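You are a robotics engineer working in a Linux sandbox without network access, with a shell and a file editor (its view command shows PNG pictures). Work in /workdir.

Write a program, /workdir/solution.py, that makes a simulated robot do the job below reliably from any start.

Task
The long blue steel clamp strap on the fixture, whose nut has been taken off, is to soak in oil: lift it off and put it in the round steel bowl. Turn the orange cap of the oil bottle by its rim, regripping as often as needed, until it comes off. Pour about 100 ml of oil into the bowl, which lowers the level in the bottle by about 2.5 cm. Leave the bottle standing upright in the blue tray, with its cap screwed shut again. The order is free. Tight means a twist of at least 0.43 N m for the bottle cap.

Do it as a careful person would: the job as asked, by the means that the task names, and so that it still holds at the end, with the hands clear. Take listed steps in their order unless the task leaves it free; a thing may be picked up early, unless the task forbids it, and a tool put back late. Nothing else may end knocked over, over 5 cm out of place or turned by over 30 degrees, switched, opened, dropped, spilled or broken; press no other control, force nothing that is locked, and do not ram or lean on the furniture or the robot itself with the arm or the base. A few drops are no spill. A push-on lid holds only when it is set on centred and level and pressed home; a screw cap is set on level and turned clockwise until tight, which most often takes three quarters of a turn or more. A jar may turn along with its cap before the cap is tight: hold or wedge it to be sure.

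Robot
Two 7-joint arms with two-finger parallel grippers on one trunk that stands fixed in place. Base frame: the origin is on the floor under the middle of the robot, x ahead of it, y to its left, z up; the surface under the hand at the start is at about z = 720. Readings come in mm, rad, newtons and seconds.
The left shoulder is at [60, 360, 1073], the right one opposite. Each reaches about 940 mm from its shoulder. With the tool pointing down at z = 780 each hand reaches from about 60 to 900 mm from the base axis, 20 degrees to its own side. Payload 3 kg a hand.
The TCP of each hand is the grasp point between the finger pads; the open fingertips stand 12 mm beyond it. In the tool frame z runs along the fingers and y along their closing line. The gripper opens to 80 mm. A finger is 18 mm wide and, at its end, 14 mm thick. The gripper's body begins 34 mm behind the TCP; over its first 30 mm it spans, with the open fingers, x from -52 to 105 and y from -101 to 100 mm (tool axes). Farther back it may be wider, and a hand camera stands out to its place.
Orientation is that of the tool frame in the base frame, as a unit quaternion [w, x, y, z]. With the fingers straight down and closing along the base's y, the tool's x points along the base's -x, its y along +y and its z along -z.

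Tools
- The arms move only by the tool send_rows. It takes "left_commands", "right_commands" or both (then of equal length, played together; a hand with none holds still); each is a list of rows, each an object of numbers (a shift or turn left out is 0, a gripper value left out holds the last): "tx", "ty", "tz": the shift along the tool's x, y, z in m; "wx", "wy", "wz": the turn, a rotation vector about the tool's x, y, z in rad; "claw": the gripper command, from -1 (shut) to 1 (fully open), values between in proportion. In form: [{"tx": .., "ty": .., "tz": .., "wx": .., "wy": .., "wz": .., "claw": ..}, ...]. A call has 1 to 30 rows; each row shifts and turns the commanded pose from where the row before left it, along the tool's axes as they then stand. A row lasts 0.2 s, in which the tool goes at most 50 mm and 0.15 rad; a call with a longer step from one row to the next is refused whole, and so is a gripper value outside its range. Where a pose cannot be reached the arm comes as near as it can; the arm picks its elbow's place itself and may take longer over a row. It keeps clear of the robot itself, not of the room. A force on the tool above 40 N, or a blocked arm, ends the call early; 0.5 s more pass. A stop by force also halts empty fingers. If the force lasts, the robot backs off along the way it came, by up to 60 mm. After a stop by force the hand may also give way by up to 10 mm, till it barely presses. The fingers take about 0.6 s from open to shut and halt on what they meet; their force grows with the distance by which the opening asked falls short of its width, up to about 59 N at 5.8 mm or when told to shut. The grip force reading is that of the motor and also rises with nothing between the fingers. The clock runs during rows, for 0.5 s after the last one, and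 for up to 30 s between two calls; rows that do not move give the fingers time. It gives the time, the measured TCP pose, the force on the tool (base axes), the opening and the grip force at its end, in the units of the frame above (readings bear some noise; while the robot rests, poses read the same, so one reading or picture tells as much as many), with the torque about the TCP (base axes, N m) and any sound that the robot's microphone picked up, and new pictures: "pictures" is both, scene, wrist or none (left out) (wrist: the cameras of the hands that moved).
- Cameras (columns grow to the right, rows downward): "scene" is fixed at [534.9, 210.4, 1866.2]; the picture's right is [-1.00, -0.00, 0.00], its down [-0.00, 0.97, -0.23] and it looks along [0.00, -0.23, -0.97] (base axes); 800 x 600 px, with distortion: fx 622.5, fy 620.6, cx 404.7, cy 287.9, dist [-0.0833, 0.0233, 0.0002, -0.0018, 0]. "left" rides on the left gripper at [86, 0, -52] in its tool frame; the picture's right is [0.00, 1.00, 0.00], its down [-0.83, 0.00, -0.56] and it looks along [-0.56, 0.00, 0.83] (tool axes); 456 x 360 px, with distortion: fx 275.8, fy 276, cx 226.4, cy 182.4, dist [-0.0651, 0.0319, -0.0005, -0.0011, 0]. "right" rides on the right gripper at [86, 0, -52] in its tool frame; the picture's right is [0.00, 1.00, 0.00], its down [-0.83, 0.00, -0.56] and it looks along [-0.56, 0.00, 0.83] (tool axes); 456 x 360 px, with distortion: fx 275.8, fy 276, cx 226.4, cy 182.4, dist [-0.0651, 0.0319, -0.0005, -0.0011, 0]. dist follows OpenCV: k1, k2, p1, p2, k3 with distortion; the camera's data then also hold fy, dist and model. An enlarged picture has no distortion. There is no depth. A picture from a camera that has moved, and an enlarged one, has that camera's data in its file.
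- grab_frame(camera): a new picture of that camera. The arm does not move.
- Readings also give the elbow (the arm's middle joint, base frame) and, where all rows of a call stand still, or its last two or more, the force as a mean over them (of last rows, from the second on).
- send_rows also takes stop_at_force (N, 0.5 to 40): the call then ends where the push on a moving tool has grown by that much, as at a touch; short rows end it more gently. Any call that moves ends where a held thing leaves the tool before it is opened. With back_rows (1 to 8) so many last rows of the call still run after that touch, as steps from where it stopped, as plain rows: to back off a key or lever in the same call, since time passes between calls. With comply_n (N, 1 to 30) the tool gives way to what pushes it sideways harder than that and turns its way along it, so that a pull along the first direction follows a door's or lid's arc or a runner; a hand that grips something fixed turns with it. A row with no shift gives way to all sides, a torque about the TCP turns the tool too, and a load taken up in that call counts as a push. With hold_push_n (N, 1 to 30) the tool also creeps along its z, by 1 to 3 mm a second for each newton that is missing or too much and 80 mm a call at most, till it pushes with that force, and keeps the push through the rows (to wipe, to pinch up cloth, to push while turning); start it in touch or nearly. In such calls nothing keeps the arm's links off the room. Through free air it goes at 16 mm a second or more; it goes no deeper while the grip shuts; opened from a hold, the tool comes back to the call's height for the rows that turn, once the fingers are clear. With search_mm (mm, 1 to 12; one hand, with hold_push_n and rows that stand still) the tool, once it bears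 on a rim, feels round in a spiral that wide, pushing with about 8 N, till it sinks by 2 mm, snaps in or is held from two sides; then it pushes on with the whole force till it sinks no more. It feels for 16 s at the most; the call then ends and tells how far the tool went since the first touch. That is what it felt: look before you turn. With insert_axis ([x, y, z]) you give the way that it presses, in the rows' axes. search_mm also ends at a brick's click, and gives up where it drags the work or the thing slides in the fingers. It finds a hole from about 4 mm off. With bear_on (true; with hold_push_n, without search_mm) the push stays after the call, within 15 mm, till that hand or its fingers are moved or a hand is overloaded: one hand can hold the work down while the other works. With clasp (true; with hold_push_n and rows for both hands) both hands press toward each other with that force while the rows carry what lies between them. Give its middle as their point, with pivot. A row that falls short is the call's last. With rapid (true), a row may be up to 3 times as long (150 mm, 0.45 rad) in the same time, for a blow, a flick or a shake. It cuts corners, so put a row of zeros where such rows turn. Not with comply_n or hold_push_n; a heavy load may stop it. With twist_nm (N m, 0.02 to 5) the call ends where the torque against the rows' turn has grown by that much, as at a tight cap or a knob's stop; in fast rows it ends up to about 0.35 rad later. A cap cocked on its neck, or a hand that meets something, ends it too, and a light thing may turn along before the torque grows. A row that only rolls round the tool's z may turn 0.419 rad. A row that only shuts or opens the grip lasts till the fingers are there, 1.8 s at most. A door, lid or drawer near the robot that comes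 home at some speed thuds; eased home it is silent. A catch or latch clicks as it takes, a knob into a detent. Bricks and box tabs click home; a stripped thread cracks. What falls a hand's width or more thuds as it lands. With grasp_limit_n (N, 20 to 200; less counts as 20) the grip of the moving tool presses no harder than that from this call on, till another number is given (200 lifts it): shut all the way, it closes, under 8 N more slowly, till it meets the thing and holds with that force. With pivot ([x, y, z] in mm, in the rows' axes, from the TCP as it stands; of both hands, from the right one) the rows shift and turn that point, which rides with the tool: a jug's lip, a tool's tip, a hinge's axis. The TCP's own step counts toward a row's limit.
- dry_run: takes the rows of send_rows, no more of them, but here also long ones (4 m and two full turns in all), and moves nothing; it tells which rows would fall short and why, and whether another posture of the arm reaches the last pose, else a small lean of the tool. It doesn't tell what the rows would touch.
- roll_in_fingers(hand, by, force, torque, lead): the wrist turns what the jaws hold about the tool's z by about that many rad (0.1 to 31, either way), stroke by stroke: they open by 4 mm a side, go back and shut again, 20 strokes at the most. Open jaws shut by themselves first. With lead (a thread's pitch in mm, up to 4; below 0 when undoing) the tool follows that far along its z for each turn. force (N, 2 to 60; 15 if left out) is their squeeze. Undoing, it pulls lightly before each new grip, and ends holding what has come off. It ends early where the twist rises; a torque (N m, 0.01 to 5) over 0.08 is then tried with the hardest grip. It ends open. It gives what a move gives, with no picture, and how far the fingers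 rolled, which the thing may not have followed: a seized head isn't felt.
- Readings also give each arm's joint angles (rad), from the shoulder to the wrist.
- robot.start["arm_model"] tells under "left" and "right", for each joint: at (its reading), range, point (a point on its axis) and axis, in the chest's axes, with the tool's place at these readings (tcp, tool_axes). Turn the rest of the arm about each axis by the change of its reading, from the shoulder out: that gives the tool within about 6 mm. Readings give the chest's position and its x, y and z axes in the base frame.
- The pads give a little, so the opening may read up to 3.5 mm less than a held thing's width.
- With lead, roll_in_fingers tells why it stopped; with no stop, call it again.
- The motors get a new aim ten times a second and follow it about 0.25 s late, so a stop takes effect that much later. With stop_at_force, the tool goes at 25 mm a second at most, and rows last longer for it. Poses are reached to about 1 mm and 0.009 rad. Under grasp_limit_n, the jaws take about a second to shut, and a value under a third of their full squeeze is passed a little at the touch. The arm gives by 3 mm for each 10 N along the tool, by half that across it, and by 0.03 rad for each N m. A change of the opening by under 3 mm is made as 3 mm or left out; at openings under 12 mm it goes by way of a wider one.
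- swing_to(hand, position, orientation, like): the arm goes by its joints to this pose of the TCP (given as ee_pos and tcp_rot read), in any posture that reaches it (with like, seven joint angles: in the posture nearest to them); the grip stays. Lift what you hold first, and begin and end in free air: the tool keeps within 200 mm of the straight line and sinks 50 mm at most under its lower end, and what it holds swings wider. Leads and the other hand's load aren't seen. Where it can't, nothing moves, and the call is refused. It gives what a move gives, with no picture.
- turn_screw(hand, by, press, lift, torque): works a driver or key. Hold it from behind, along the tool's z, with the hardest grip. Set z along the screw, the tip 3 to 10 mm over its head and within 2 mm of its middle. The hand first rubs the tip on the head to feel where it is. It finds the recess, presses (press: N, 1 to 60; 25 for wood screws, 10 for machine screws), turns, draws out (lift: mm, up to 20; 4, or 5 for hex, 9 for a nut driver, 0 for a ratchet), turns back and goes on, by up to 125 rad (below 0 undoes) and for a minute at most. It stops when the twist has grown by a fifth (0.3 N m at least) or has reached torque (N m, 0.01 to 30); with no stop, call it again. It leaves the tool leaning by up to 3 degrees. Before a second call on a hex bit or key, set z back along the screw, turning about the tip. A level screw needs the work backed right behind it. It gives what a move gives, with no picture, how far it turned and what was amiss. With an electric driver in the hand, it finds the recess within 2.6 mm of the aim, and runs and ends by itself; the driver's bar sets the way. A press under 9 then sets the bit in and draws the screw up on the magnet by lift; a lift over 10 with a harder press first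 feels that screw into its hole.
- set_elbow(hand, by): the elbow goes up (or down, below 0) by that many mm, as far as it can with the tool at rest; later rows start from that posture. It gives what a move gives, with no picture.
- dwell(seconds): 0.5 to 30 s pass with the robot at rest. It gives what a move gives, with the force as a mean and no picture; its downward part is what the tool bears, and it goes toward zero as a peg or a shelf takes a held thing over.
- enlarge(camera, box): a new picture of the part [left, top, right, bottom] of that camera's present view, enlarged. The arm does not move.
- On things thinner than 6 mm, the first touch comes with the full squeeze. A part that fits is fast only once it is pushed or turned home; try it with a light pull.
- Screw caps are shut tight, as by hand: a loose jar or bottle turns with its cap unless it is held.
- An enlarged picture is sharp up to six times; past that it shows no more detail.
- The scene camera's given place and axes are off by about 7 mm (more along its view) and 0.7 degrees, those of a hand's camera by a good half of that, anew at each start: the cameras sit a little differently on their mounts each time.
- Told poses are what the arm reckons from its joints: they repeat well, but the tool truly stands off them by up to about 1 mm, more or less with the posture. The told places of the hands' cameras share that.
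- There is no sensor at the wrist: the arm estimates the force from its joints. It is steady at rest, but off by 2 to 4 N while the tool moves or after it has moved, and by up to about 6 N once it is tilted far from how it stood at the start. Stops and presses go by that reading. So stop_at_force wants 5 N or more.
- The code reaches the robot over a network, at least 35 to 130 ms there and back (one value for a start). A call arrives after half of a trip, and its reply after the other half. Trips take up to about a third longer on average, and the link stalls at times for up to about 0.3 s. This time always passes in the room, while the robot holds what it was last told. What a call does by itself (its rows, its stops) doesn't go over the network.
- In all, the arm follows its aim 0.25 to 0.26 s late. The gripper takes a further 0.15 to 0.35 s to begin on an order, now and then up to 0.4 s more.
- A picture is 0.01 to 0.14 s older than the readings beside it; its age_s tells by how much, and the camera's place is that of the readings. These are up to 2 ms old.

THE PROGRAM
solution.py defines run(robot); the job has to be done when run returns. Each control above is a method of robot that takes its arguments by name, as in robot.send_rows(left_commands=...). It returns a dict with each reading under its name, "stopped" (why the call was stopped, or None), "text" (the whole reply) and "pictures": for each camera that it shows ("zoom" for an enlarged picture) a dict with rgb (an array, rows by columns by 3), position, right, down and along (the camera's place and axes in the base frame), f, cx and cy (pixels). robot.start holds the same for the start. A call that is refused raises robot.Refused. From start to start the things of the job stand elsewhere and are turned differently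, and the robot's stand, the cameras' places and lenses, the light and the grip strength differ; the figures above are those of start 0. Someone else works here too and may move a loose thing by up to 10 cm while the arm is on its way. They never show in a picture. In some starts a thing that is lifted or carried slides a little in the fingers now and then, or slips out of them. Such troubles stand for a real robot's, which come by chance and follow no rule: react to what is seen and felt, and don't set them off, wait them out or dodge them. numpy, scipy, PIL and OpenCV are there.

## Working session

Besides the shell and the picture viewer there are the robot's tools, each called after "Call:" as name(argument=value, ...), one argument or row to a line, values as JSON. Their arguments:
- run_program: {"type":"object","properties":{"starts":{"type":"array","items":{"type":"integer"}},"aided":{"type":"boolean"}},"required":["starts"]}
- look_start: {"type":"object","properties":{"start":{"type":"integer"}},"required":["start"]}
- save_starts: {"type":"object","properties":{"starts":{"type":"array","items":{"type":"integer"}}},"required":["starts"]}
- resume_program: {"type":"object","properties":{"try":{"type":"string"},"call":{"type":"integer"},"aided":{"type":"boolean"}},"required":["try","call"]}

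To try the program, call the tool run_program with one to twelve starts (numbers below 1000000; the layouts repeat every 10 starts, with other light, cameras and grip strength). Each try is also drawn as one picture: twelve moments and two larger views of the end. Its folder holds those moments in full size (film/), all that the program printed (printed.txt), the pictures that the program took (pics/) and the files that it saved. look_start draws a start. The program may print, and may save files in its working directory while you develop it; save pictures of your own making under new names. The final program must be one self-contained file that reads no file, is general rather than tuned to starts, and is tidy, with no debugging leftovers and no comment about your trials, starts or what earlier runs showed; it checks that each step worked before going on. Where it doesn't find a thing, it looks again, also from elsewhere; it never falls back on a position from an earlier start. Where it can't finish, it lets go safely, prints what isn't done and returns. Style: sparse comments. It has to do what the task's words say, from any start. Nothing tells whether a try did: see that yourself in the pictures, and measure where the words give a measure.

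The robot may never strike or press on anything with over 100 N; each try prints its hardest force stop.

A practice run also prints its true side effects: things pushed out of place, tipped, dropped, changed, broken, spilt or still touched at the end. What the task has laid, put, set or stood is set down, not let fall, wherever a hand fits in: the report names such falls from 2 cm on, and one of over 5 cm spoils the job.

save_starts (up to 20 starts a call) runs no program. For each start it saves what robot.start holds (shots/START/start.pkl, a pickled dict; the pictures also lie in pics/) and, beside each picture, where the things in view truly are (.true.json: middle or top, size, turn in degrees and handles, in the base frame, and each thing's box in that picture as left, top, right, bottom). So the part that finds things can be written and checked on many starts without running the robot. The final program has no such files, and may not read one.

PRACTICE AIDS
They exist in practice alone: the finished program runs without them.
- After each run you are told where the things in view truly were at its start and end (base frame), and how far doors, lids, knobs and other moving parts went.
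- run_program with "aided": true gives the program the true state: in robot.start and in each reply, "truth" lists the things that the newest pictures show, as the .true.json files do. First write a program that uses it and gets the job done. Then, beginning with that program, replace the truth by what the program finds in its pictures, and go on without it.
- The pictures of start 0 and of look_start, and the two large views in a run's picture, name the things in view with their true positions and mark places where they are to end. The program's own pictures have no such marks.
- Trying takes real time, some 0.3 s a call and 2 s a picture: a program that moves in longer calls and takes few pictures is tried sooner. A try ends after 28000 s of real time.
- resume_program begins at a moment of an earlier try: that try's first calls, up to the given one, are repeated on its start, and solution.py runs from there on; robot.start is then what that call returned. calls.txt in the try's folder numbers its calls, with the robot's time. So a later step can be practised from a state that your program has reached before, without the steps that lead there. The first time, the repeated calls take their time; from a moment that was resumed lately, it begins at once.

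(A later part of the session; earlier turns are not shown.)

```bash
cd /workdir && cat src/p5_job.py
```

```text
# ---------------------------------------------------------------- the job

TRIES = 9
STRAP_GRIP, STRAP_DEPTH = 26.0, 19.5
GRIP_H, GRIP_SHORT, CAP_GRIP_H = 98.0, 5.0, 187.5
BOTTLE_IN_HAND = vec(-GRIP_H, 0, GRIP_SHORT)
DOSE, ML_PER_MM, POUR_HEIGHT = 100.0, 4.0, BOWL_RIM + 118
BOTTLE_BALLS = np.array([[x, 0, 0, r] for x, r in ((34, 42), (70, 40), (106, 40), (143, 29), (178, 22))], float)
CAP_BALLS = np.array([[0, 0, 4, 20.0]])
HEADINGS = rad(np.arange(-30, 215, 15))
BENCH_SPOTS = [vec(x, y, TABLE) for x in (360, 620) for y in range(-640, 500, 220)]
FIXTURE_SPOTS = [vec(860, y, STRAP_SEAT) for y in (120, 330, -90)]


class Finder(Cell):
    """Finds the things and keeps their places up to date."""

    def __init__(self, robot):
        super().__init__(robot)
        self.strap = None
        self.capped, self.bowl_doubted = True, False
        self.calibrated = []

    def search(self, name, see, spots, near, scene=None, height=500):
        """Looks for a thing with the scene camera, then with a hand from one place after another."""
        found = see(scene or View(self.link.picture("scene")))
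        for spot in sorted(spots, key=lambda spot: apart(spot, near)):
            if found is not None:
                break
            arm, other = self.left, self.right
            if spot[1] < -150 and self.right.load is None:
                arm, other = other, arm
            try:
                if other.load is None:
                    self.park(other)
                found = see(self.look_at(arm, spot, height, (0.0, 0.35, 0.7, 1.0)))
            except NoWay:
                continue
        if found is None:
            raise Trouble(f"the {name} was not found")
        return found

    def see_bottle(self, view):
        """The foot of the standing bottle, by its cap or else by the ring on its neck, or None."""
        floor = TABLE if self.bottle is None else self.bottle[2]
        if self.capped:
            sight = see_cap(view, floor + CAP_TOP_H)
            return None if sight is None else at_height(sight[0], floor)
        ring = see_ring(view, self.bottle + RING_H * UP)
        return None if ring is None else at_height(ring, floor)

    def find_bottle(self, scene=None):
        if self.bottle is None:
            self.bottle = self.search("bottle", self.see_bottle, BENCH_SPOTS, vec(350, -50), scene)
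        else:
            around = [self.bottle + 90 * heading(angle) for angle in rad([0, 90, 180, 270])]
            self.bottle = self.search("bottle", self.see_bottle, [self.bottle, *around, *BENCH_SPOTS], self.bottle, height=400)

    def find_bowl(self, scene=None):
        near = vec(380, 150) if self.bowl is None else self.bowl
        self.bowl = self.search("bowl", lambda view: see_bowl(view, vec(400, 50), 480), BENCH_SPOTS, near, scene)

    def find_tray(self, scene=None):
        near = vec(380, -400) if self.tray is None else self.tray
        self.tray = self.search("tray", lambda view: see_tray(view, self.tray), BENCH_SPOTS, near, scene)

    def check_bowl(self, view):
        """Makes sure that the bowl is still there; one that stays hidden after a second look counts as there."""
        seen, score = rate_bowl(view, self.bowl, 130)
        moved = apart(seen, self.bowl) > 12
        if score > (0.33 if moved else 0.15):
            self.bowl, self.bowl_doubted = seen, False
            if moved:
                raise Again("the bowl had been moved")
        elif not self.bowl_doubted:
            self.bowl_doubted = True
            raise Again("the bowl was not where it had been seen")

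    def measure_bowl(self, view_of):
        """Sets the bowl's place from a free view of it, and returns that view."""
        for _ in range(3):
            view = view_of()
            seen = see_bowl(view, self.bowl, 140)
            if seen is not None:
                self.bowl = seen
                return view
            self.find_bowl()
        raise Trouble("the bowl was not seen from close by")

    def calibrate(self, arm):
        """Three views of the cap give its place and how the hand's camera sits."""
        arm.mount_error, blobs = np.zeros(6), []
        for height, side in ((240, -1.1), (165, 0.0), (120, 1.1)):
            sight = see_cap(self.look_at(arm, self.bottle + (CAP_TOP_H - 8) * UP, height, (0.55, 0.3, 0.0), side))
            if sight is None:
                self.find_bottle()
                raise Again("the cap was not seen from close by")
            self.bottle = at_height(sight[0], TABLE)
            blobs.append(sight[1])
        top = calibrate(blobs, self.bottle)
        if max(np.median(abs(blob.gaps(CAP_AND_RING + top))) * blob.view.scale(top) for blob in blobs) > 1.6:
            raise Again("the views of the cap disagree")
        self.bottle = at_height(top, TABLE)
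        self.calibrated.append(arm)

    def survey(self):
        if self.seat is None:
            self.park(self.right)
            self.park(self.left)
            scene = View(self.link.picture("scene"))
            for find in (self.find_bottle, self.find_bowl, self.find_tray):
                find(scene)
            self.seat = self.strap = self.search("strap", see_strap, FIXTURE_SPOTS, FIXTURE_SPOTS[0], scene, 250)
        for arm, other in ((self.right, self.left), (self.left, self.right)):
            if arm not in self.calibrated:
                self.park(other)
                self.calibrate(arm)
        self.measure_bowl(lambda: self.look_at(self.left, self.bowl, 330))


class Job(Finder):
    def __init__(self, robot):
        super().__init__(robot)
        self.foot_in_hand = self.stood_in_hand = BOTTLE_IN_HAND
        self.neck_bias = np.zeros(3)
        self.lifted = False
        self.strap_edge = self.home = self.full = self.last_pour = None
        self.taken = []
        self.flow = 0.010

    # ---- the strap

    def strap_grip(self, flip, swivel, lean, offset=np.inf):
        """The hand's pose on the strap once this is swivelled on its stud, at most offset beside where it lies."""
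        centre, yaw = self.strap[:3], self.strap[3] + flip
        lever = STUD_OFFSET + STRAP_GRIP
        side = min(lever * np.sin(swivel), offset)
        place = centre + (STUD_OFFSET - lever * np.cos(swivel)) * heading(yaw) - side * heading(yaw + np.pi / 2)
        return place + (STRAP_DEPTH - STRAP[2] / 2) * UP, tool_down(yaw + swivel + np.pi) @ turn([0, lean, 0])

    def lift_strap(self):
        arm, seated = self.left, self.strap[2] > STRAP_SEAT - 20
        options = {}
        for flip in (0,) if seated else (0, np.pi):
            for swivel in rad([0, 8, 14, 19, 23, 27, 31] if seated else [0]):
                for lean in rad([17, 26, 32, 38, 44]):
                    (p, R), grip = self.strap_grip(flip, swivel, lean, 8), self.strap_grip(flip, swivel, lean)
                    poses = [(p - 130 * R[:, 2] + 12 * R[:, 0], R), (p, R), grip, (grip[0] + 60 * UP, R)]
                    options[flip, swivel, lean] = (3 * swivel + 0.5 * lean, poses)
        flip, swivel, lean = self.go(arm, options, "to the strap", ["fixture" if seated else "bench"], opening=80)
        above, before = arm.pose, self.strap
        self.strap = see_strap(arm.look(), [STRAP_SEAT if seated else TABLE])
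        if self.strap is None:
            raise Again("the strap was not seen from close by")
        if apart(self.seat, self.strap) < 45 and abs(self.seat[3] - self.strap[3]) < 0.06:
            self.seat = self.strap
        self.strap[3] = before[3] + wrap(self.strap[3] - before[3], np.pi)
        if apart(before, self.strap) > 6 or abs(before[3] - self.strap[3]) > 0.06:
            raise Again("the strap was not where it had been seen")
        (p, R), grip = self.strap_grip(flip, swivel, lean, 8), self.strap_grip(flip, swivel, lean)
        self.strap = None
        arm.move((p - 45 * R[:, 2], R))
        if arm.touch(p, 8) < 3:
            arm.move(grip, step=3.0)
            if abs(arm.set_opening(0) - STRAP[1]) < 5:
                along, up = vec(np.cos(lean), 0, np.sin(lean)), vec(np.sin(lean), 0, -np.cos(lean))
                self.strap_edge = (STRAP_GRIP + STRAP[0] / 2) * along - STRAP_DEPTH * up
                arm.hold(np.array([[*((STRAP_GRIP + s) * along - 9 * up), 22] for s in range(-64, 65, 32)]))
                if not arm.shift((STUD_RISE + 16) * UP, step=5.0):
                    arm.shift(20 * UP - 60 * heading(self.seat[3] + np.pi / 2) * seated, step=15.0)
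                    return
                arm.touch(grip[0], 15)
            arm.release(80)
        arm.move(above, step=15.0)
        raise Again("the strap did not come off")

    def lower_strap(self):
        """The hand is wider than the bowl, so the strap's end goes down first and the strap swings in the fingers."""
        arm, edge = self.left, self.strap_edge

        def least_drop(lean):
            return BOWL_RIM + 2 + 28 * np.sin(lean) - 34 * np.cos(lean) - BOWL_FLOOR

        def stage(yaw, first_lean, last_lean, share):
            first = max((turn([0, first_lean, 0]) @ edge)[2], least_drop(first_lean))
            drop = first + share * (least_drop(last_lean) - first)
            out = 66 + 10 * share - np.sqrt(edge @ edge - drop ** 2)
            R = tool_down(yaw) @ turn([0, first_lean + share * (last_lean - first_lean), 0])
            return at_height(self.bowl, BOWL_FLOOR + drop) - out * heading(yaw), R

        options = {}
        for yaw in rad(np.arange(-180, 180, 20)):
            for leans in rad([(0, 0), (9, 0), (18, 0), (26, 0), (18, 8), (26, 14)]):
                p, R = stage(yaw, *leans, 0)
                poses = [(p + 130 * UP, R), (p, R), stage(yaw, *leans, 1)]
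                options[(yaw, *leans)] = (leans[0] + 6 * leans[1], poses)
        choice = self.go(arm, options, "to the bowl", ["bowl", "load"])
        self.check_bowl(arm.look())
        p, R = stage(*choice, 0)
        arm.move((p + 100 * UP, R), (p + 85 * UP, R), step=20.0)
        if arm.touch(at_height(p, max(p[2] - 10, BOWL_FLOOR + least_drop(choice[1]))), 9) > 30:
            arm.move((p + 130 * UP, R))
            raise Again("the strap met something above the bowl's floor")
        arm.set_opening(0, grasp_limit_n=20)
        arm.move(*(stage(*choice, share) for share in (0.35, 0.7, 1.0)), step=3.0, angle=0.03, stop_at_force=28)
        arm.release(62)
        arm.move((p + 150 * UP, R), step=25.0)

    def strap_in_bowl(self):
        return see_strap_in(self.measure_bowl(lambda: self.look_at(self.left, self.bowl, 280)), self.bowl)

    def soak_strap(self):
        if self.bowl_doubted:
            self.park(self.left)
            self.find_bowl()
        if self.left.load is None:
            if self.strap is None:
                self.park(self.left)
                self.strap = self.search("strap", lambda view: see_strap(view, (STRAP_SEAT, TABLE)),
                                         FIXTURE_SPOTS + BENCH_SPOTS, self.seat, height=330)
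                if apart(self.strap, self.bowl) < 60 and self.strap_in_bowl():
                    return
            self.lift_strap()
        self.lower_strap()
        if not self.strap_in_bowl():
            raise Again("the strap was not seen in the bowl")

    # ---- the bottle

    def hand_at(self, foot, yaw):
        """The right hand's pose that has the held bottle upright with its foot at a place."""
        R = tool_level(yaw)
        return foot - R @ self.foot_in_hand, R

    def measure_hold(self):
        """Finds by the neck's ring where the bottle sits in the right hand; returns the view."""
        arm = self.right
        view, (p, R) = arm.look(), arm.pose
        ring = see_held_ring(view, p)
        if ring is not None:
            self.foot_in_hand = R.T @ (ring - RING_H * UP - p)
            if arm.load is not None:
                arm.load = BOTTLE_BALLS + [*self.foot_in_hand, 0]
        return view

    def held_foot(self, offset=0):
        p, R = self.right.pose
        return p + R @ (self.foot_in_hand + offset)

    def grip_bottle(self, yaw):
        """Slides the open fingers round the standing bottle and shuts them."""
        arm, self.foot_in_hand = self.right, BOTTLE_IN_HAND
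        if arm.touch(self.hand_at(self.bottle, yaw)[0], 7) < 4:
            if -6 < arm.set_opening(0) - 2 * BOTTLE_R < 2:
                arm.hold(BOTTLE_BALLS + [*BOTTLE_IN_HAND, 0])
                return
            arm.release(80)
        self.leave_bottle()
        raise Again("the fingers did not get round the bottle")

    def hold_bottle(self):
        arm = self.right
        if arm.load is not None:
            return
        if self.left.load is None:
            self.park(self.left)
        self.foot_in_hand = BOTTLE_IN_HAND
        options = {}
        for yaw in HEADINGS:
            p, R = self.hand_at(self.bottle, yaw)
            poses = [(p - back * R[:, 2] + up * UP, R) for back, up in ((105, 135), (80, 70), (60, 0), (0, 0))]
            options[yaw] = (0.15 * abs(yaw - np.pi / 2), poses)
        yaw = self.go(arm, options, "to the bottle", ["bottle"], opening=80)
        above, near = options[yaw][1][:2]
        for pose in (above, near):
            seen = None if pose is near and arm.move(near, step=15.0) else self.see_bottle(arm.look())
            if seen is None or apart(seen, self.bottle) > 10:
                arm.move(above, step=20.0)
                if seen is None:
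                    self.park(arm)
                    self.find_bottle()
                else:
                    self.bottle = seen
                raise Again("the bottle was not where it had been seen")
            self.bottle = seen
        p, R = self.hand_at(self.bottle, yaw)
        arm.move((p - 60 * R[:, 2], R), step=15.0)
        self.grip_bottle(yaw)
        self.home = self.bottle

    def lift_bottle(self):
        if not self.lifted:
            self.measure_hold()
            self.stood_in_hand, self.lifted = self.foot_in_hand, True
            self.right.shift(12 * UP, step=4.0)
            self.right.shift(88 * UP, step=10.0)

    def hover_bottle(self, spots, aim):
        """Carries the bottle to above the easiest of some places; returns that place and the hand's heading."""
        self.measure_hold()
        options = {}
        for rank, foot in enumerate(spots):
            for yaw in HEADINGS:
                p, R = self.hand_at(foot, yaw)
                poses = [(p + 100 * UP, R), (p, R), (p - 70 * R[:, 2], R)]
                options[rank, yaw] = (0.4 * rank + 0.1 * abs(yaw - np.pi / 2), poses)
        rank, yaw = self.go(self.right, options, aim, ["load"])
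        return spots[rank], yaw

    def stand_bottle(self, foot, yaw):
        """Lowers the held bottle onto a place and opens the fingers."""
        arm = self.right
        self.measure_hold()
        p, R = self.hand_at(foot, yaw)
        arm.move((p + 45 * UP, R), step=15.0)
        arm.touch(p - 9 * UP, 6)
        self.measure_hold()
        if abs(self.held_foot()[2] - foot[2]) > 5:
            arm.shift(70 * UP, step=15.0)
            self.taken.append(foot)
            raise Again("the bottle met something else than its place")
        arm.release(80)
        self.bottle, self.lifted = foot, False

    def free_spots(self, near, radius):
        """Places on the table, the nearest first, where a thing of that radius can stand."""
        spots = [at_height(near, TABLE) + vec(x, y, 0) for x in (0, 45, 90) for y in range(-225, 226, 45)]
        tray = block(self.tray, self.tray[3], *TRAY[:2], TABLE + 1000)
        spots = [spot for spot in spots if apart(spot, self.bowl) > BOWL_OUT + radius + 8
                 and tray(spot[None] + UP)[0] > radius + 4 and all(apart(spot, taken) > 60 for taken in self.taken)]
        return sorted(spots, key=lambda spot: apart(spot, near))[:6]

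    def rest_bottle(self):
        """Stands the lifted bottle on the table and takes a fresh hold of it."""
        if self.lifted:
            foot, yaw = self.hover_bottle(self.free_spots(self.home, BOTTLE_R), "to the table")
            self.stand_bottle(foot, yaw)
            self.measure_hold()
            self.bottle = at_height(self.held_foot(self.neck_bias), TABLE)
            self.grip_bottle(yaw)
        self.hold_bottle()

    def leave_bottle(self):
        arm = self.right
        back = -arm.pose[1][:, 2]
        arm.shift(70 * back, step=12.0)
        arm.shift(20 * back + 140 * UP, step=25.0)

    def after_slip(self, arm):
        """Frees a hand that has lost its hold, setting down what it may still have caught."""
        p, R = arm.pose
        if arm is self.right:
            if arm.opening > 15 and p[2] > TABLE + RING_H:
                arm.touch(at_height(p, TABLE + RING_H - 10), 6)
            self.bottle, self.lifted = at_height(p + GRIP_SHORT * R[:, 2], TABLE), False
        arm.release(80)
        arm.wait(2)
        arm.shift(-80 * R[:, 2], step=12.0)
        arm.shift(60 * UP, step=20.0)

    # ---- the cap

    def over_neck(self):
        """Brings the left hand over the held bottle, with its fingers clear of the other hand's camera."""
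        side, p = bearing(self.right.pose[1][:, 2]), self.bottle + CAP_GRIP_H * UP
        options = {}
        for yaw in (side, side + np.pi):
            for swing in (0, 0.4, -0.4, 0.8, -0.8):
                R = tool_down(yaw + swing)
                options[yaw + swing] = (0.3 * abs(swing), [(p + 55 * UP, R), (p + 15 * UP, R)])
        return tool_down(self.go(self.left, options, "to the cap", ["arm"]))

    def grip_cap(self):
        """Sets the open left fingers round the cap."""
        arm = self.left
        if abs(arm.opening - 52) > 4:
            arm.set_opening(52)
        R = self.over_neck()
        sight = see_cap(arm.look(), self.bottle[2] + CAP_TOP_H)
        if sight is None:
            raise Again("the cap was not seen on the held bottle")
        self.bottle = at_height(sight[0], self.bottle[2])
        p = self.bottle + CAP_GRIP_H * UP
        arm.move((p + 30 * UP, R), step=15.0)
        if arm.touch(p, 8) > 3:
            arm.move((p + 55 * UP, R), step=15.0)
            raise Again("the fingers did not get round the cap")

    def roll_cap(self, by, force, torque):
        reply = self.link.call("roll_in_fingers", hand="left", by=by, force=force, torque=torque, lead=np.sign(by) * 3.0)
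        return reply["stopped"] or "", reply["fingers rolled"]

    def unscrew(self):
        arm = self.left
        self.grip_cap()
        if "come off" not in self.roll_cap(-20.0, 40.0, 1.5)[0]:
            arm.release(52)
            arm.shift(55 * UP, step=15.0)
            raise Again("the cap did not come off")
        self.capped = False
        arm.set_opening(0, grasp_limit_n=40)
        arm.hold(CAP_BALLS)
        arm.shift(12 * UP, step=3.0)
        arm.shift(45 * UP, step=10.0)
        self.measure_hold()
        self.neck_bias = np.clip(self.right.pose[1].T @ at_height(self.bottle - self.held_foot(), 0), -4, 4)

    def open_bottle(self):
        if self.capped:
            self.hold_bottle()
            self.unscrew()

    def seat_cap(self):
        """Sets the held cap over the neck and runs it down lightly."""
        arm = self.left
        self.measure_hold()
        self.bottle = at_height(self.held_foot(self.neck_bias), self.bottle[2])
        R = self.over_neck()
        top = see_part(arm.look(), CAP_ALONE, arm.pose[0] + (CAP_TOP_H - CAP_GRIP_H) * UP, [1, 1, 5])
        arm.check_hold()
        p = self.bottle + CAP_GRIP_H * UP if top is None else self.bottle + CAP_TOP_H * UP - (top - arm.pose[0])
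        arm.move((p + 28 * UP, R), step=10.0)
        if 7.5 < arm.touch(p, 8) < 17:
            arm.send([{}] * 5, hold_push_n=8, search_mm=6)
        if arm.pose[0][2] > p[2] + 7.5:
            arm.shift(45 * UP, step=10.0)
            raise Again("the cap did not go over the neck")
        arm.load, self.capped = None, True
        self.roll_cap(12.0, 30.0, 0.2)
        arm.shift(50 * UP, step=15.0)

    def cap_is_home(self):
        view = self.measure_hold()
        return see_cap_gap(view, self.held_foot() + RING_H * UP) < 3.3

    def close_bottle(self):
        arm = self.left
        self.rest_bottle()
        if not self.capped:
            if arm.load is None:
                raise Trouble("the cap was dropped")
            self.seat_cap()
        if not self.cap_is_home():
            self.unscrew()
            raise Again("the cap's thread did not take")
        for _ in range(3):
            self.grip_cap()
            stopped, rolled = self.roll_cap(12.0, 59.0, 0.7)
            arm.release(52)
            arm.shift(55 * UP, step=15.0)
            if "twist" in stopped and rolled < 1 and self.cap_is_home():
                return
        raise Trouble("the cap does not get tight")

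    # ---- pouring

    def view_bowl(self):
        """A view of the bowl from the side that the pouring hand leaves free."""
        side = rad(70) - bearing(self.left.model.shoulder - self.bowl)
        return self.look_at(self.left, self.bowl, 260, (0.77, 0.65), side, 70)

    def to_bowl(self):
        """Carries the bottle to where its lip tips over the bowl's middle; returns the pose and the way to roll."""
        self.measure_hold()
        arm, (q, Q) = self.right, self.left.pose
        reach = MOUTH_H + self.foot_in_hand[0]
        rim = self.bowl + circle(BOWL_IN, 0, 20)
        sight_lines = np.linspace(rim, q + Q @ self.left.camera_place, 14)
        balls, options = np.vstack([HAND_BALLS, arm.load]), {}
        for yaw in HEADINGS:
            for sign in (-1, 1):
                R = tool_level(yaw)
                p = at_height(self.bowl, POUR_HEIGHT) - sign * reach * R[:, 1] - GRIP_SHORT * R[:, 2]
                tipped = R @ turn([0, 0, sign * rad(80)])
                hand = crowd(np.column_stack([balls[:, :3] @ tipped.T + p, balls[:, 3]]))
                hidden = np.any([hand(points) < 0 for points in sight_lines], axis=0).mean()
                cost = 0.1 * abs(wrap(yaw - bearing(arm.pose[1][:, 2]))) + 2 * max(hidden - 0.45, 0)
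                options[yaw, sign] = (cost, [(p + 40 * UP, R), (p, tipped), (p, R @ turn([0, 0, sign * rad(100)]))])
        yaw, sign = self.go(arm, options, "to the bowl")
        return options[yaw, sign][1][0], sign

    def tip(self, upright, sign, volume, wanted):
        """Lets about the wanted amount run out; the flow goes with the oil above the lip to the power 1.5."""
        arm, p, R = self.right, at_height(upright[0], POUR_HEIGHT), upright[1]
        kept = max(volume - wanted - 55, 15)
        seconds = 2 * ((volume - wanted - kept) ** -0.5 - (volume - kept) ** -0.5) / self.flow
        ready, pouring = ((p, R @ turn([0, 0, sign * tilt_keeping(v)])) for v in (volume + 70, kept))
        try:
            if arm.move(ready, angle=0.09):
                raise Again("the bottle met something over the bowl")
            self.check_bowl(self.left.look())
            self.last_pour = volume, kept, seconds
            arm.move(pouring, angle=0.035)
            arm.wait(np.clip(seconds - 1.6, 0.5, 30))
        finally:
            arm.move(ready, upright, angle=0.08)

    def oil_left(self):
        """Millilitres in the held bottle; learns from the last pour how readily the oil runs."""
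        self.right.wait(2)
        levels = []
        for _ in range(2):
            view = self.measure_hold()
            # The bottle may lean in the fingers: its ring then moves, but hardly its wall at the oil's level.
            levels.append(see_level(view, self.held_foot((self.stood_in_hand - self.foot_in_hand) * [0, 1, 1])))
        if (abs(self.foot_in_hand - self.stood_in_hand) > [18, 7, 7]).any():
            self.rest_bottle()
            raise Again("the bottle keeps sliding in the fingers")
        if None in levels or abs(levels[0] - levels[1]) > 1.5:
            self.rest_bottle()
            raise Again("the oil's level could not be read")
        volume = ML_PER_MM * (np.mean(levels) - 3)
        if self.last_pour:
            before, kept, seconds = self.last_pour
            flow = 2 * (max(volume - kept, 5) ** -0.5 - (before - kept) ** -0.5) / seconds
            self.flow, self.last_pour = np.clip(flow, 0.6 * self.flow, 3 * self.flow), None
        return volume

    def pour(self):
        if self.capped:
            raise Trouble("the bottle is still shut")
        if self.lifted:
            self.hover_bottle(self.free_spots(self.home, BOTTLE_R), "aside")
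        self.measure_bowl(self.view_bowl)
        self.hold_bottle()
        self.lift_bottle()
        upright, sign = self.to_bowl()
        for _ in range(TRIES):
            volume = self.oil_left()
            self.full = self.full or volume
            wanted = DOSE - (self.full - volume)
            if wanted < 6:
                return
            self.tip(upright, sign, volume, wanted * (0.7 if wanted > 50 else 1.0))
        raise Trouble(f"only {DOSE - wanted:.0f} ml ran out")

    # ---- putting away

    def view_tray(self):
        return self.look_at(self.left, self.tray, 400, (0.55, 0.7, 0.85, 1.0), -0.3)

    def bottle_in_tray(self):
        view = self.look_at(self.right, at_height(self.tray, TABLE + 100), 330)
        tray, bottle = see_tray(view, self.tray), self.see_bottle(view)
        if tray is None or bottle is None:
            self.park(self.right)
            self.find_tray()
            self.find_bottle()
        else:
            self.tray, self.bottle = tray, bottle
        offset = (self.bottle - self.tray[:3]) @ turn(self.tray[3] * UP)
        return (abs(offset[:2]) < TRAY[:2] / 2 - BOTTLE_R + 6).all()

    def put_away(self):
        self.hold_bottle()
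        self.park(self.left)
        self.lift_bottle()
        _, yaw = self.hover_bottle([at_height(self.tray, TRAY_FLOOR)], "to the tray")
        before, seen = self.tray, see_tray(self.view_tray(), self.tray)
        if seen is None:
            self.hover_bottle(self.free_spots(self.home, BOTTLE_R), "aside")
            self.find_tray(self.view_tray())
            raise Again("the tray was not where it had been seen")
        self.tray = seen
        if apart(seen, before) > 35:
            raise Again("the tray was not where it had been seen")
        self.stand_bottle(at_height(self.tray, TRAY_FLOOR), yaw)
        self.leave_bottle()
        self.park(self.left)
        if not self.bottle_in_tray():
            raise Again("the bottle was not seen in the tray")

    # ---- the whole

    def persist(self, step):
        for tries_left in reversed(range(TRIES)):
            try:
                return step()
            except Again as again:
                if isinstance(again, Slipped):
                    self.after_slip(again.arm)
                if not tries_left:
                    raise

    def attempt(self, aim, step):
        try:
            self.persist(step)
            return True
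        except (Trouble, self.link.robot.Refused) as trouble:
            print(f"Not done: {aim}, as {trouble}.")
            return False

    def empty_left_hand(self):
        """Sets what the left hand still holds down on the table."""
        arm = self.left
        if arm.load is None:
            return
        options = {}
        for rank, spot in enumerate(self.free_spots(self.bowl + vec(60, 0, 0), 90)):
            for yaw in HEADINGS[::2] - np.pi / 2:
                R = tool_down(yaw)
                options[rank, yaw] = (0.1 * rank, [(spot + 150 * UP, R), (spot + 13 * UP, R)])
        spot = options[self.go(arm, options, "to the table", ["bench", "load"])][1][1][0]
        arm.touch(spot, 8)
        arm.release(62)
        arm.shift(120 * UP, step=20.0)

    def empty_right_hand(self):
        if self.right.load is not None:
            if self.lifted:
                self.stand_bottle(*self.hover_bottle(self.free_spots(self.home, BOTTLE_R), "to the table"))
            self.right.release(80)
            self.leave_bottle()

    def work(self):
        if self.attempt("any of the job", self.survey):
            for aim, step in (("laying the strap in the bowl", self.soak_strap),
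                              ("freeing the left hand", self.empty_left_hand),
                              ("opening the bottle", self.open_bottle),
                              ("pouring the oil", self.pour),
                              ("screwing the cap shut", self.close_bottle),
                              ("freeing the left hand", self.empty_left_hand),
                              ("standing the bottle in the tray", self.put_away),
                              ("freeing the right hand", self.empty_right_hand)):
                self.attempt(aim, step)
        for arm in (self.left, self.right):
            self.attempt(f"taking the {arm.side} hand clear", lambda: self.park(arm))


def run(robot):
    Job(robot).work()
```

```bash
cd /workdir && cat src/p1_geom.py src/p3_arm.py
```

```text
"""Soak the clamp strap: strap into the bowl, 100 ml of oil over it, bottle capped and in the tray.

Lengths are in mm, angles in rad, poses are (position, rotation matrix) in the base frame.
"""
import cv2
import numpy as np
from scipy import ndimage, optimize, signal
from scipy.spatial.transform import Rotation

TABLE, BENCH_DEPTH, REACH = 720.0, 700.0, 1050.0
STRAP = np.array([157.0, 38.0, 20.0])
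STRAP_SEAT = TABLE + 220.0
STUD_OFFSET, STUD_RISE = 32.0, 41.0
BOWL_OUT, BOWL_IN, BOWL_RIM, BOWL_FLOOR = 106.0, 95.0, TABLE + 81.0, TABLE + 4.0
TRAY = np.array([160.0, 110.0, 30.0])
TRAY_FLOOR = TABLE + 4.0
BOTTLE_R, OIL_R, NECK_R, MOUTH_H, RING_H = 37.0, 35.7, 13.7, 188.0, 170.5
CAP_R, CAP_H, CAP_TOP_H = 18.0, 16.0, 191.0

UP = np.array([0.0, 0.0, 1.0])
rad = np.radians


class Trouble(Exception):
    """A step that cannot be finished."""


class NoWay(Trouble):
    """An arm cannot get to any of the poses offered."""


class Again(Trouble):
    """Things are not as expected, so the step starts anew."""


class Slipped(Again):
    """A held thing has left the fingers."""

    def __init__(self, arm):
        super().__init__(f"the {arm.side} hand lost what it held")
        self.arm = arm


# ---------------------------------------------------------------- geometry

def vec(*parts):
    return np.array(parts, float)


def unit(v):
    return np.asarray(v, float) / np.linalg.norm(v)


def at_height(p, z):
    return vec(p[0], p[1], z)


def heading(angle):
    return vec(np.cos(angle), np.sin(angle), 0)


def bearing(v):
    return np.arctan2(v[1], v[0])


def apart(a, b):
    return float(np.hypot(a[0] - b[0], a[1] - b[1]))


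def wrap(angle, period=2 * np.pi):
    return (angle + period / 2) % period - period / 2


def turn(rotvec):
    return cv2.Rodrigues(np.asarray(rotvec, float))[0]


def rotvec_of(R):
    return Rotation.from_matrix(R).as_rotvec()


def tool_down(yaw=0.0):
    """Fingers down, the hand's camera looking along the heading yaw."""
    return turn([0, 0, yaw]) @ np.diag([-1.0, 1.0, -1.0])


def tool_level(yaw):
    """Fingers level along the heading yaw, the hand's camera on top."""
    return np.column_stack([UP, np.cross(heading(yaw), UP), heading(yaw)])


def claw_for(opening):
    return float(np.clip(opening / 40.0 - 1.0, -1.0, 1.0))


def circle(radius, z, n=48):
    a = np.linspace(0, 2 * np.pi, n, endpoint=False)
    return np.column_stack([radius * np.cos(a), radius * np.sin(a), np.full(n, z)])


def corners(size):
    return np.array([[x, y, z] for x in (-.5, .5) for y in (-.5, .5) for z in (-.5, .5)]) * size


def between(start, end, step, angle):
    """Poses from start (left out) to end, eased in and out, no step over the given ones."""
    (p0, R0), (p1, R1) = start, end
    w = rotvec_of(R0.T @ R1)
    need = max(np.linalg.norm(p1 - p0) / step, np.linalg.norm(w) / angle, 1e-6)
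    if need <= 1:
        return [end]
    shares = np.r_[0.4, np.ones(int(np.ceil(need - 0.8))), 0.4]
    return [(p0 + s * (p1 - p0), R0 @ turn(s * w)) for s in np.cumsum(shares) / shares.sum()]


def trace(start, waypoints, step=45.0, angle=0.14):
    poses = []
    for pose in waypoints:
        poses += between(start, pose, step, angle)
        start = pose
    return poses


def pillar(centre, radius, top):
    """Distance function of an upright cylinder standing on the table."""
    def distance(P):
        d = np.column_stack([np.hypot(*(P[:, :2] - centre[:2]).T) - radius, P[:, 2] - top])
        return np.linalg.norm(np.maximum(d, 0), axis=1) + np.minimum(d.max(1), 0)
    return distance


def block(centre, yaw, length, width, top):
    """Distance function of a box standing on the table."""
    def distance(P):
        local = (P - at_height(centre, top)) @ turn([0, 0, yaw])
        d = np.column_stack([abs(local[:, 0]) - length / 2, abs(local[:, 1]) - width / 2, local[:, 2]])
        return np.linalg.norm(np.maximum(d, 0), axis=1) + np.minimum(d.max(1), 0)
    return distance


def oil_kept(tilt):
    """Millilitres that the open bottle keeps at this tilt."""
    heights = np.arange(3.5, MOUTH_H)
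    radii = np.interp(heights, [125, 166], [OIL_R, NECK_R])
    wet = np.clip(((MOUTH_H - heights) / np.tan(tilt) - NECK_R) / radii, -1, 1)
    return float((radii ** 2 * (np.arccos(-wet) + wet * np.sqrt(1 - wet ** 2))).sum() / 1000)


def tilt_keeping(volume):
    tilts = rad(np.arange(103.0, 54.0, -1.0))
    return float(np.interp(volume, [oil_kept(t) for t in tilts], tilts))


# ---------------------------------------------------------------- arm model

HAND_BALLS = np.array(
    [[0, s * 48, 2, 12] for s in (-1, 1)] + [[0, s * 58, -22, 13] for s in (-1, 1)]
    + [[0, y, -56, 23] for y in (-80, -48, -16, 16, 48, 80)] + [[0, y, -90, 30] for y in (-74, -37, 0, 37, 74)]
    + [[-39, 0, -57, 17], [-39, 0, -72, 17], [90, 0, -68, 20], [55, 0, -88, 14], [0, -68, -130, 30],
       [0, 72, -122, 22], [0, 0, -140, 48], [0, 0, -190, 48], [0, 0, -235, 48]], float)


class Model:
    """Kinematics of one arm and a cover of balls for it."""

    def __init__(self, start, side):
        model = start["arm_model"][side]
        chest, origin = np.array(start["chest axes"]).T, np.array(start["chest position"])
        self.zero = np.array(model["at"])
        self.low, self.high = np.array(model["range"]).T
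        self.points = np.array(model["point"]) @ chest.T + origin
        self.axes = np.array([unit(chest @ a) for a in model["axis"]])
        self.tcp = chest @ model["tcp"] + origin
        self.tool = chest @ np.array(model["tool_axes"]).T
        self.shoulder = self.points[0]

    def forward(self, q):
        R, t = np.eye(3), np.zeros(3)
        points, axes = np.empty((7, 3)), np.empty((7, 3))
        for i in range(7):
            points[i], axes[i] = R @ self.points[i] + t, R @ self.axes[i]
            R = R @ turn(self.axes[i] * (q[i] - self.zero[i]))
            t = points[i] - R @ self.points[i]
        return R @ self.tcp + t, R @ self.tool, points, axes

    def solve(self, pose, q, rounds=40):
        """Joint angles near q that reach the pose, or None."""
        for _ in range(rounds):
            p, R, points, axes = self.forward(q)
            error = np.r_[(pose[0] - p) / 300, rotvec_of(pose[1] @ R.T)]
            if np.linalg.norm(error) < 2e-3:
                return q
            J = np.r_[np.cross(axes, p - points).T / 300, axes.T]
            for _ in range(2):
                step = J.T @ np.linalg.solve(J @ J.T + 1e-3 * np.eye(6), error)
                J[:, ((q <= self.low + 0.03) & (step < 0)) | ((q >= self.high - 0.03) & (step > 0))] = 0
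            q = np.clip(q + step * min(1, 0.4 / abs(step).max()), self.low + 0.03, self.high - 0.03)
        return None

    def follow(self, q, waypoints):
        """The postures along straight moves through the waypoints, or None."""
        postures = []
        for pose in trace(self.forward(q)[:2], waypoints, 60.0, 0.25):
            new = self.solve(pose, q, 15)
            if new is None or abs(new - q).max() > 0.9:
                return None
            q = new
            postures.append(q)
        return postures

    def slack(self, q):
        """Smallest way left to a joint limit, a stretched elbow or a straight wrist."""
        return min((q - self.low).min(), (self.high - q).min(), q[3] - 0.45, abs(q[5]))

    def balls(self, q, load=None):
        p, R, points, axes = self.forward(q)
        hand = HAND_BALLS if load is None else np.vstack([HAND_BALLS, load])
        shoulder, elbow, wrist = points[1], points[3], points[5]
        arm = [[*(wrist + s * axes[5]), 56] for s in (-45, 0, 45)]
        arm += [[*(wrist + p - 207 * R[:, 2]) / 2, 55], [*elbow, 80], [*(shoulder + elbow) / 2, 70], [*shoulder, 85]]
        arm += [[*(wrist + s * (elbow - wrist)), r] for s, r in ((0.25, 75), (0.5, 68), (0.75, 65))]
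        return np.vstack([np.column_stack([hand[:, :3] @ R.T + p, hand[:, 3]]), arm])


def crowd(balls):
    """Distance function of a set of balls."""
    def distance(P):
        return (np.linalg.norm(P[:, None] - balls[None, :, :3], axis=2) - balls[:, 3]).min(1)
    return distance


def room_left(balls, obstacles):
    return min(float((distance(balls[:, :3]) - balls[:, 3]).min()) for distance in obstacles)


# ---------------------------------------------------------------- robot

class Link:
    """The robot and its latest readings."""

    def __init__(self, robot):
        self.robot, self.readings = robot, robot.start

    def call(self, name, **arguments):
        reply = getattr(self.robot, name)(**arguments)
        if "left_ee_pos" in reply:
            self.readings = reply
        return reply

    def picture(self, camera):
        return self.call("grab_frame", camera=camera)["pictures"][camera]


class Arm:
    def __init__(self, link, side):
        self.link, self.side = link, side
        self.model = Model(link.readings, side)
        self.mount_error = np.zeros(6)
        self.load = self.held_width = None
        start = link.readings["pictures"].get(side) or link.picture(side)
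        p, R = self.pose
        self.camera_place = R.T @ (start["position"] - p)
        self.camera_axes = R.T @ np.column_stack([start["right"], start["down"], start["along"]])

    def reading(self, name):
        return self.link.readings[f"{self.side}_{name}"]

    @property
    def pose(self):
        w, x, y, z = self.reading("tcp_rot")
        return vec(*self.reading("ee_pos")), Rotation.from_quat([x, y, z, w]).as_matrix()

    @property
    def joints(self):
        return vec(*self.reading("joint angles"))

    @property
    def opening(self):
        return self.reading("opening")

    def is_at(self, pose):
        p, R = self.pose
        return np.linalg.norm(p - pose[0]) < 8 and np.linalg.norm(rotvec_of(R.T @ pose[1])) < 0.06

    def body(self):
        return crowd(self.model.balls(self.joints, self.load))

    def send(self, rows, **options):
        reply = self.link.call("send_rows", **{f"{self.side}_commands": rows}, **options)
        self.check_hold(reply["stopped"])
        return reply

    def hold(self, load):
        self.load, self.held_width = load, self.opening

    def check_hold(self, stopped=None):
        if self.load is not None and (self.opening < self.held_width - 6 or "left the tool" in (stopped or "")):
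            self.load = None
            raise Slipped(self)

    def release(self, opening):
        self.load = None
        self.set_opening(opening, grasp_limit_n=200)

    def move(self, *waypoints, step=45.0, angle=0.14, opening=None, **options):
        """Straight moves through the waypoints; returns why they were stopped, or None."""
        while True:
            p, R = self.pose
            rows, left_over = [], []
            for goal in waypoints:
                if rows and np.allclose(p, goal[0], atol=0.5) and np.allclose(R, goal[1], atol=2e-3):
                    continue
                poses = between((p, R), goal, step, angle)
                if len(rows) + len(poses) > 30:
                    left_over.append(goal)
                for p1, R1 in poses[:30 - len(rows)]:
                    shift = np.r_[R.T @ (p1 - p) / 1000, rotvec_of(R.T @ R1)]
                    rows.append(dict(zip(("tx", "ty", "tz", "wx", "wy", "wz"), shift.tolist())))
                    p, R = p1, R1
            if opening is not None:
                rows[0]["claw"] = claw_for(opening)
            stopped = self.send(rows, **options)["stopped"]
            if stopped or not left_over:
                return stopped
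            waypoints = left_over

    def shift(self, offset, **options):
        p, R = self.pose
        return self.move((p + offset, R), **options)

    def touch(self, goal, force):
        """Goes straight toward a place till it meets something; returns how far short of it that was."""
        for limit in (force, force + 4):
            before = self.pose[0]
            stopped = self.move((goal, self.pose[1]), step=4.0, stop_at_force=limit)
            if not stopped or np.linalg.norm(self.pose[0] - goal) < 12 or np.linalg.norm(self.pose[0] - before) < 2:
                break
        return float(np.linalg.norm(self.pose[0] - goal))

    def set_opening(self, opening, **options):
        self.send([{"claw": claw_for(opening)}], **options)
        return self.opening

    def wait(self, seconds):
        return self.link.call("dwell", seconds=float(seconds))

    def look(self):
        return View(self.link.picture(self.side), self)

    def viewpoint(self, place, target, yaw):
        """The pose that has the camera at place, aimed at target, its picture's down side toward yaw."""
        along = unit(target - place)
        right = unit(np.cross(heading(yaw), along))
        R = np.column_stack([right, np.cross(along, right), along]) @ self.camera_axes.T
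        return place - R @ self.camera_place, R
```

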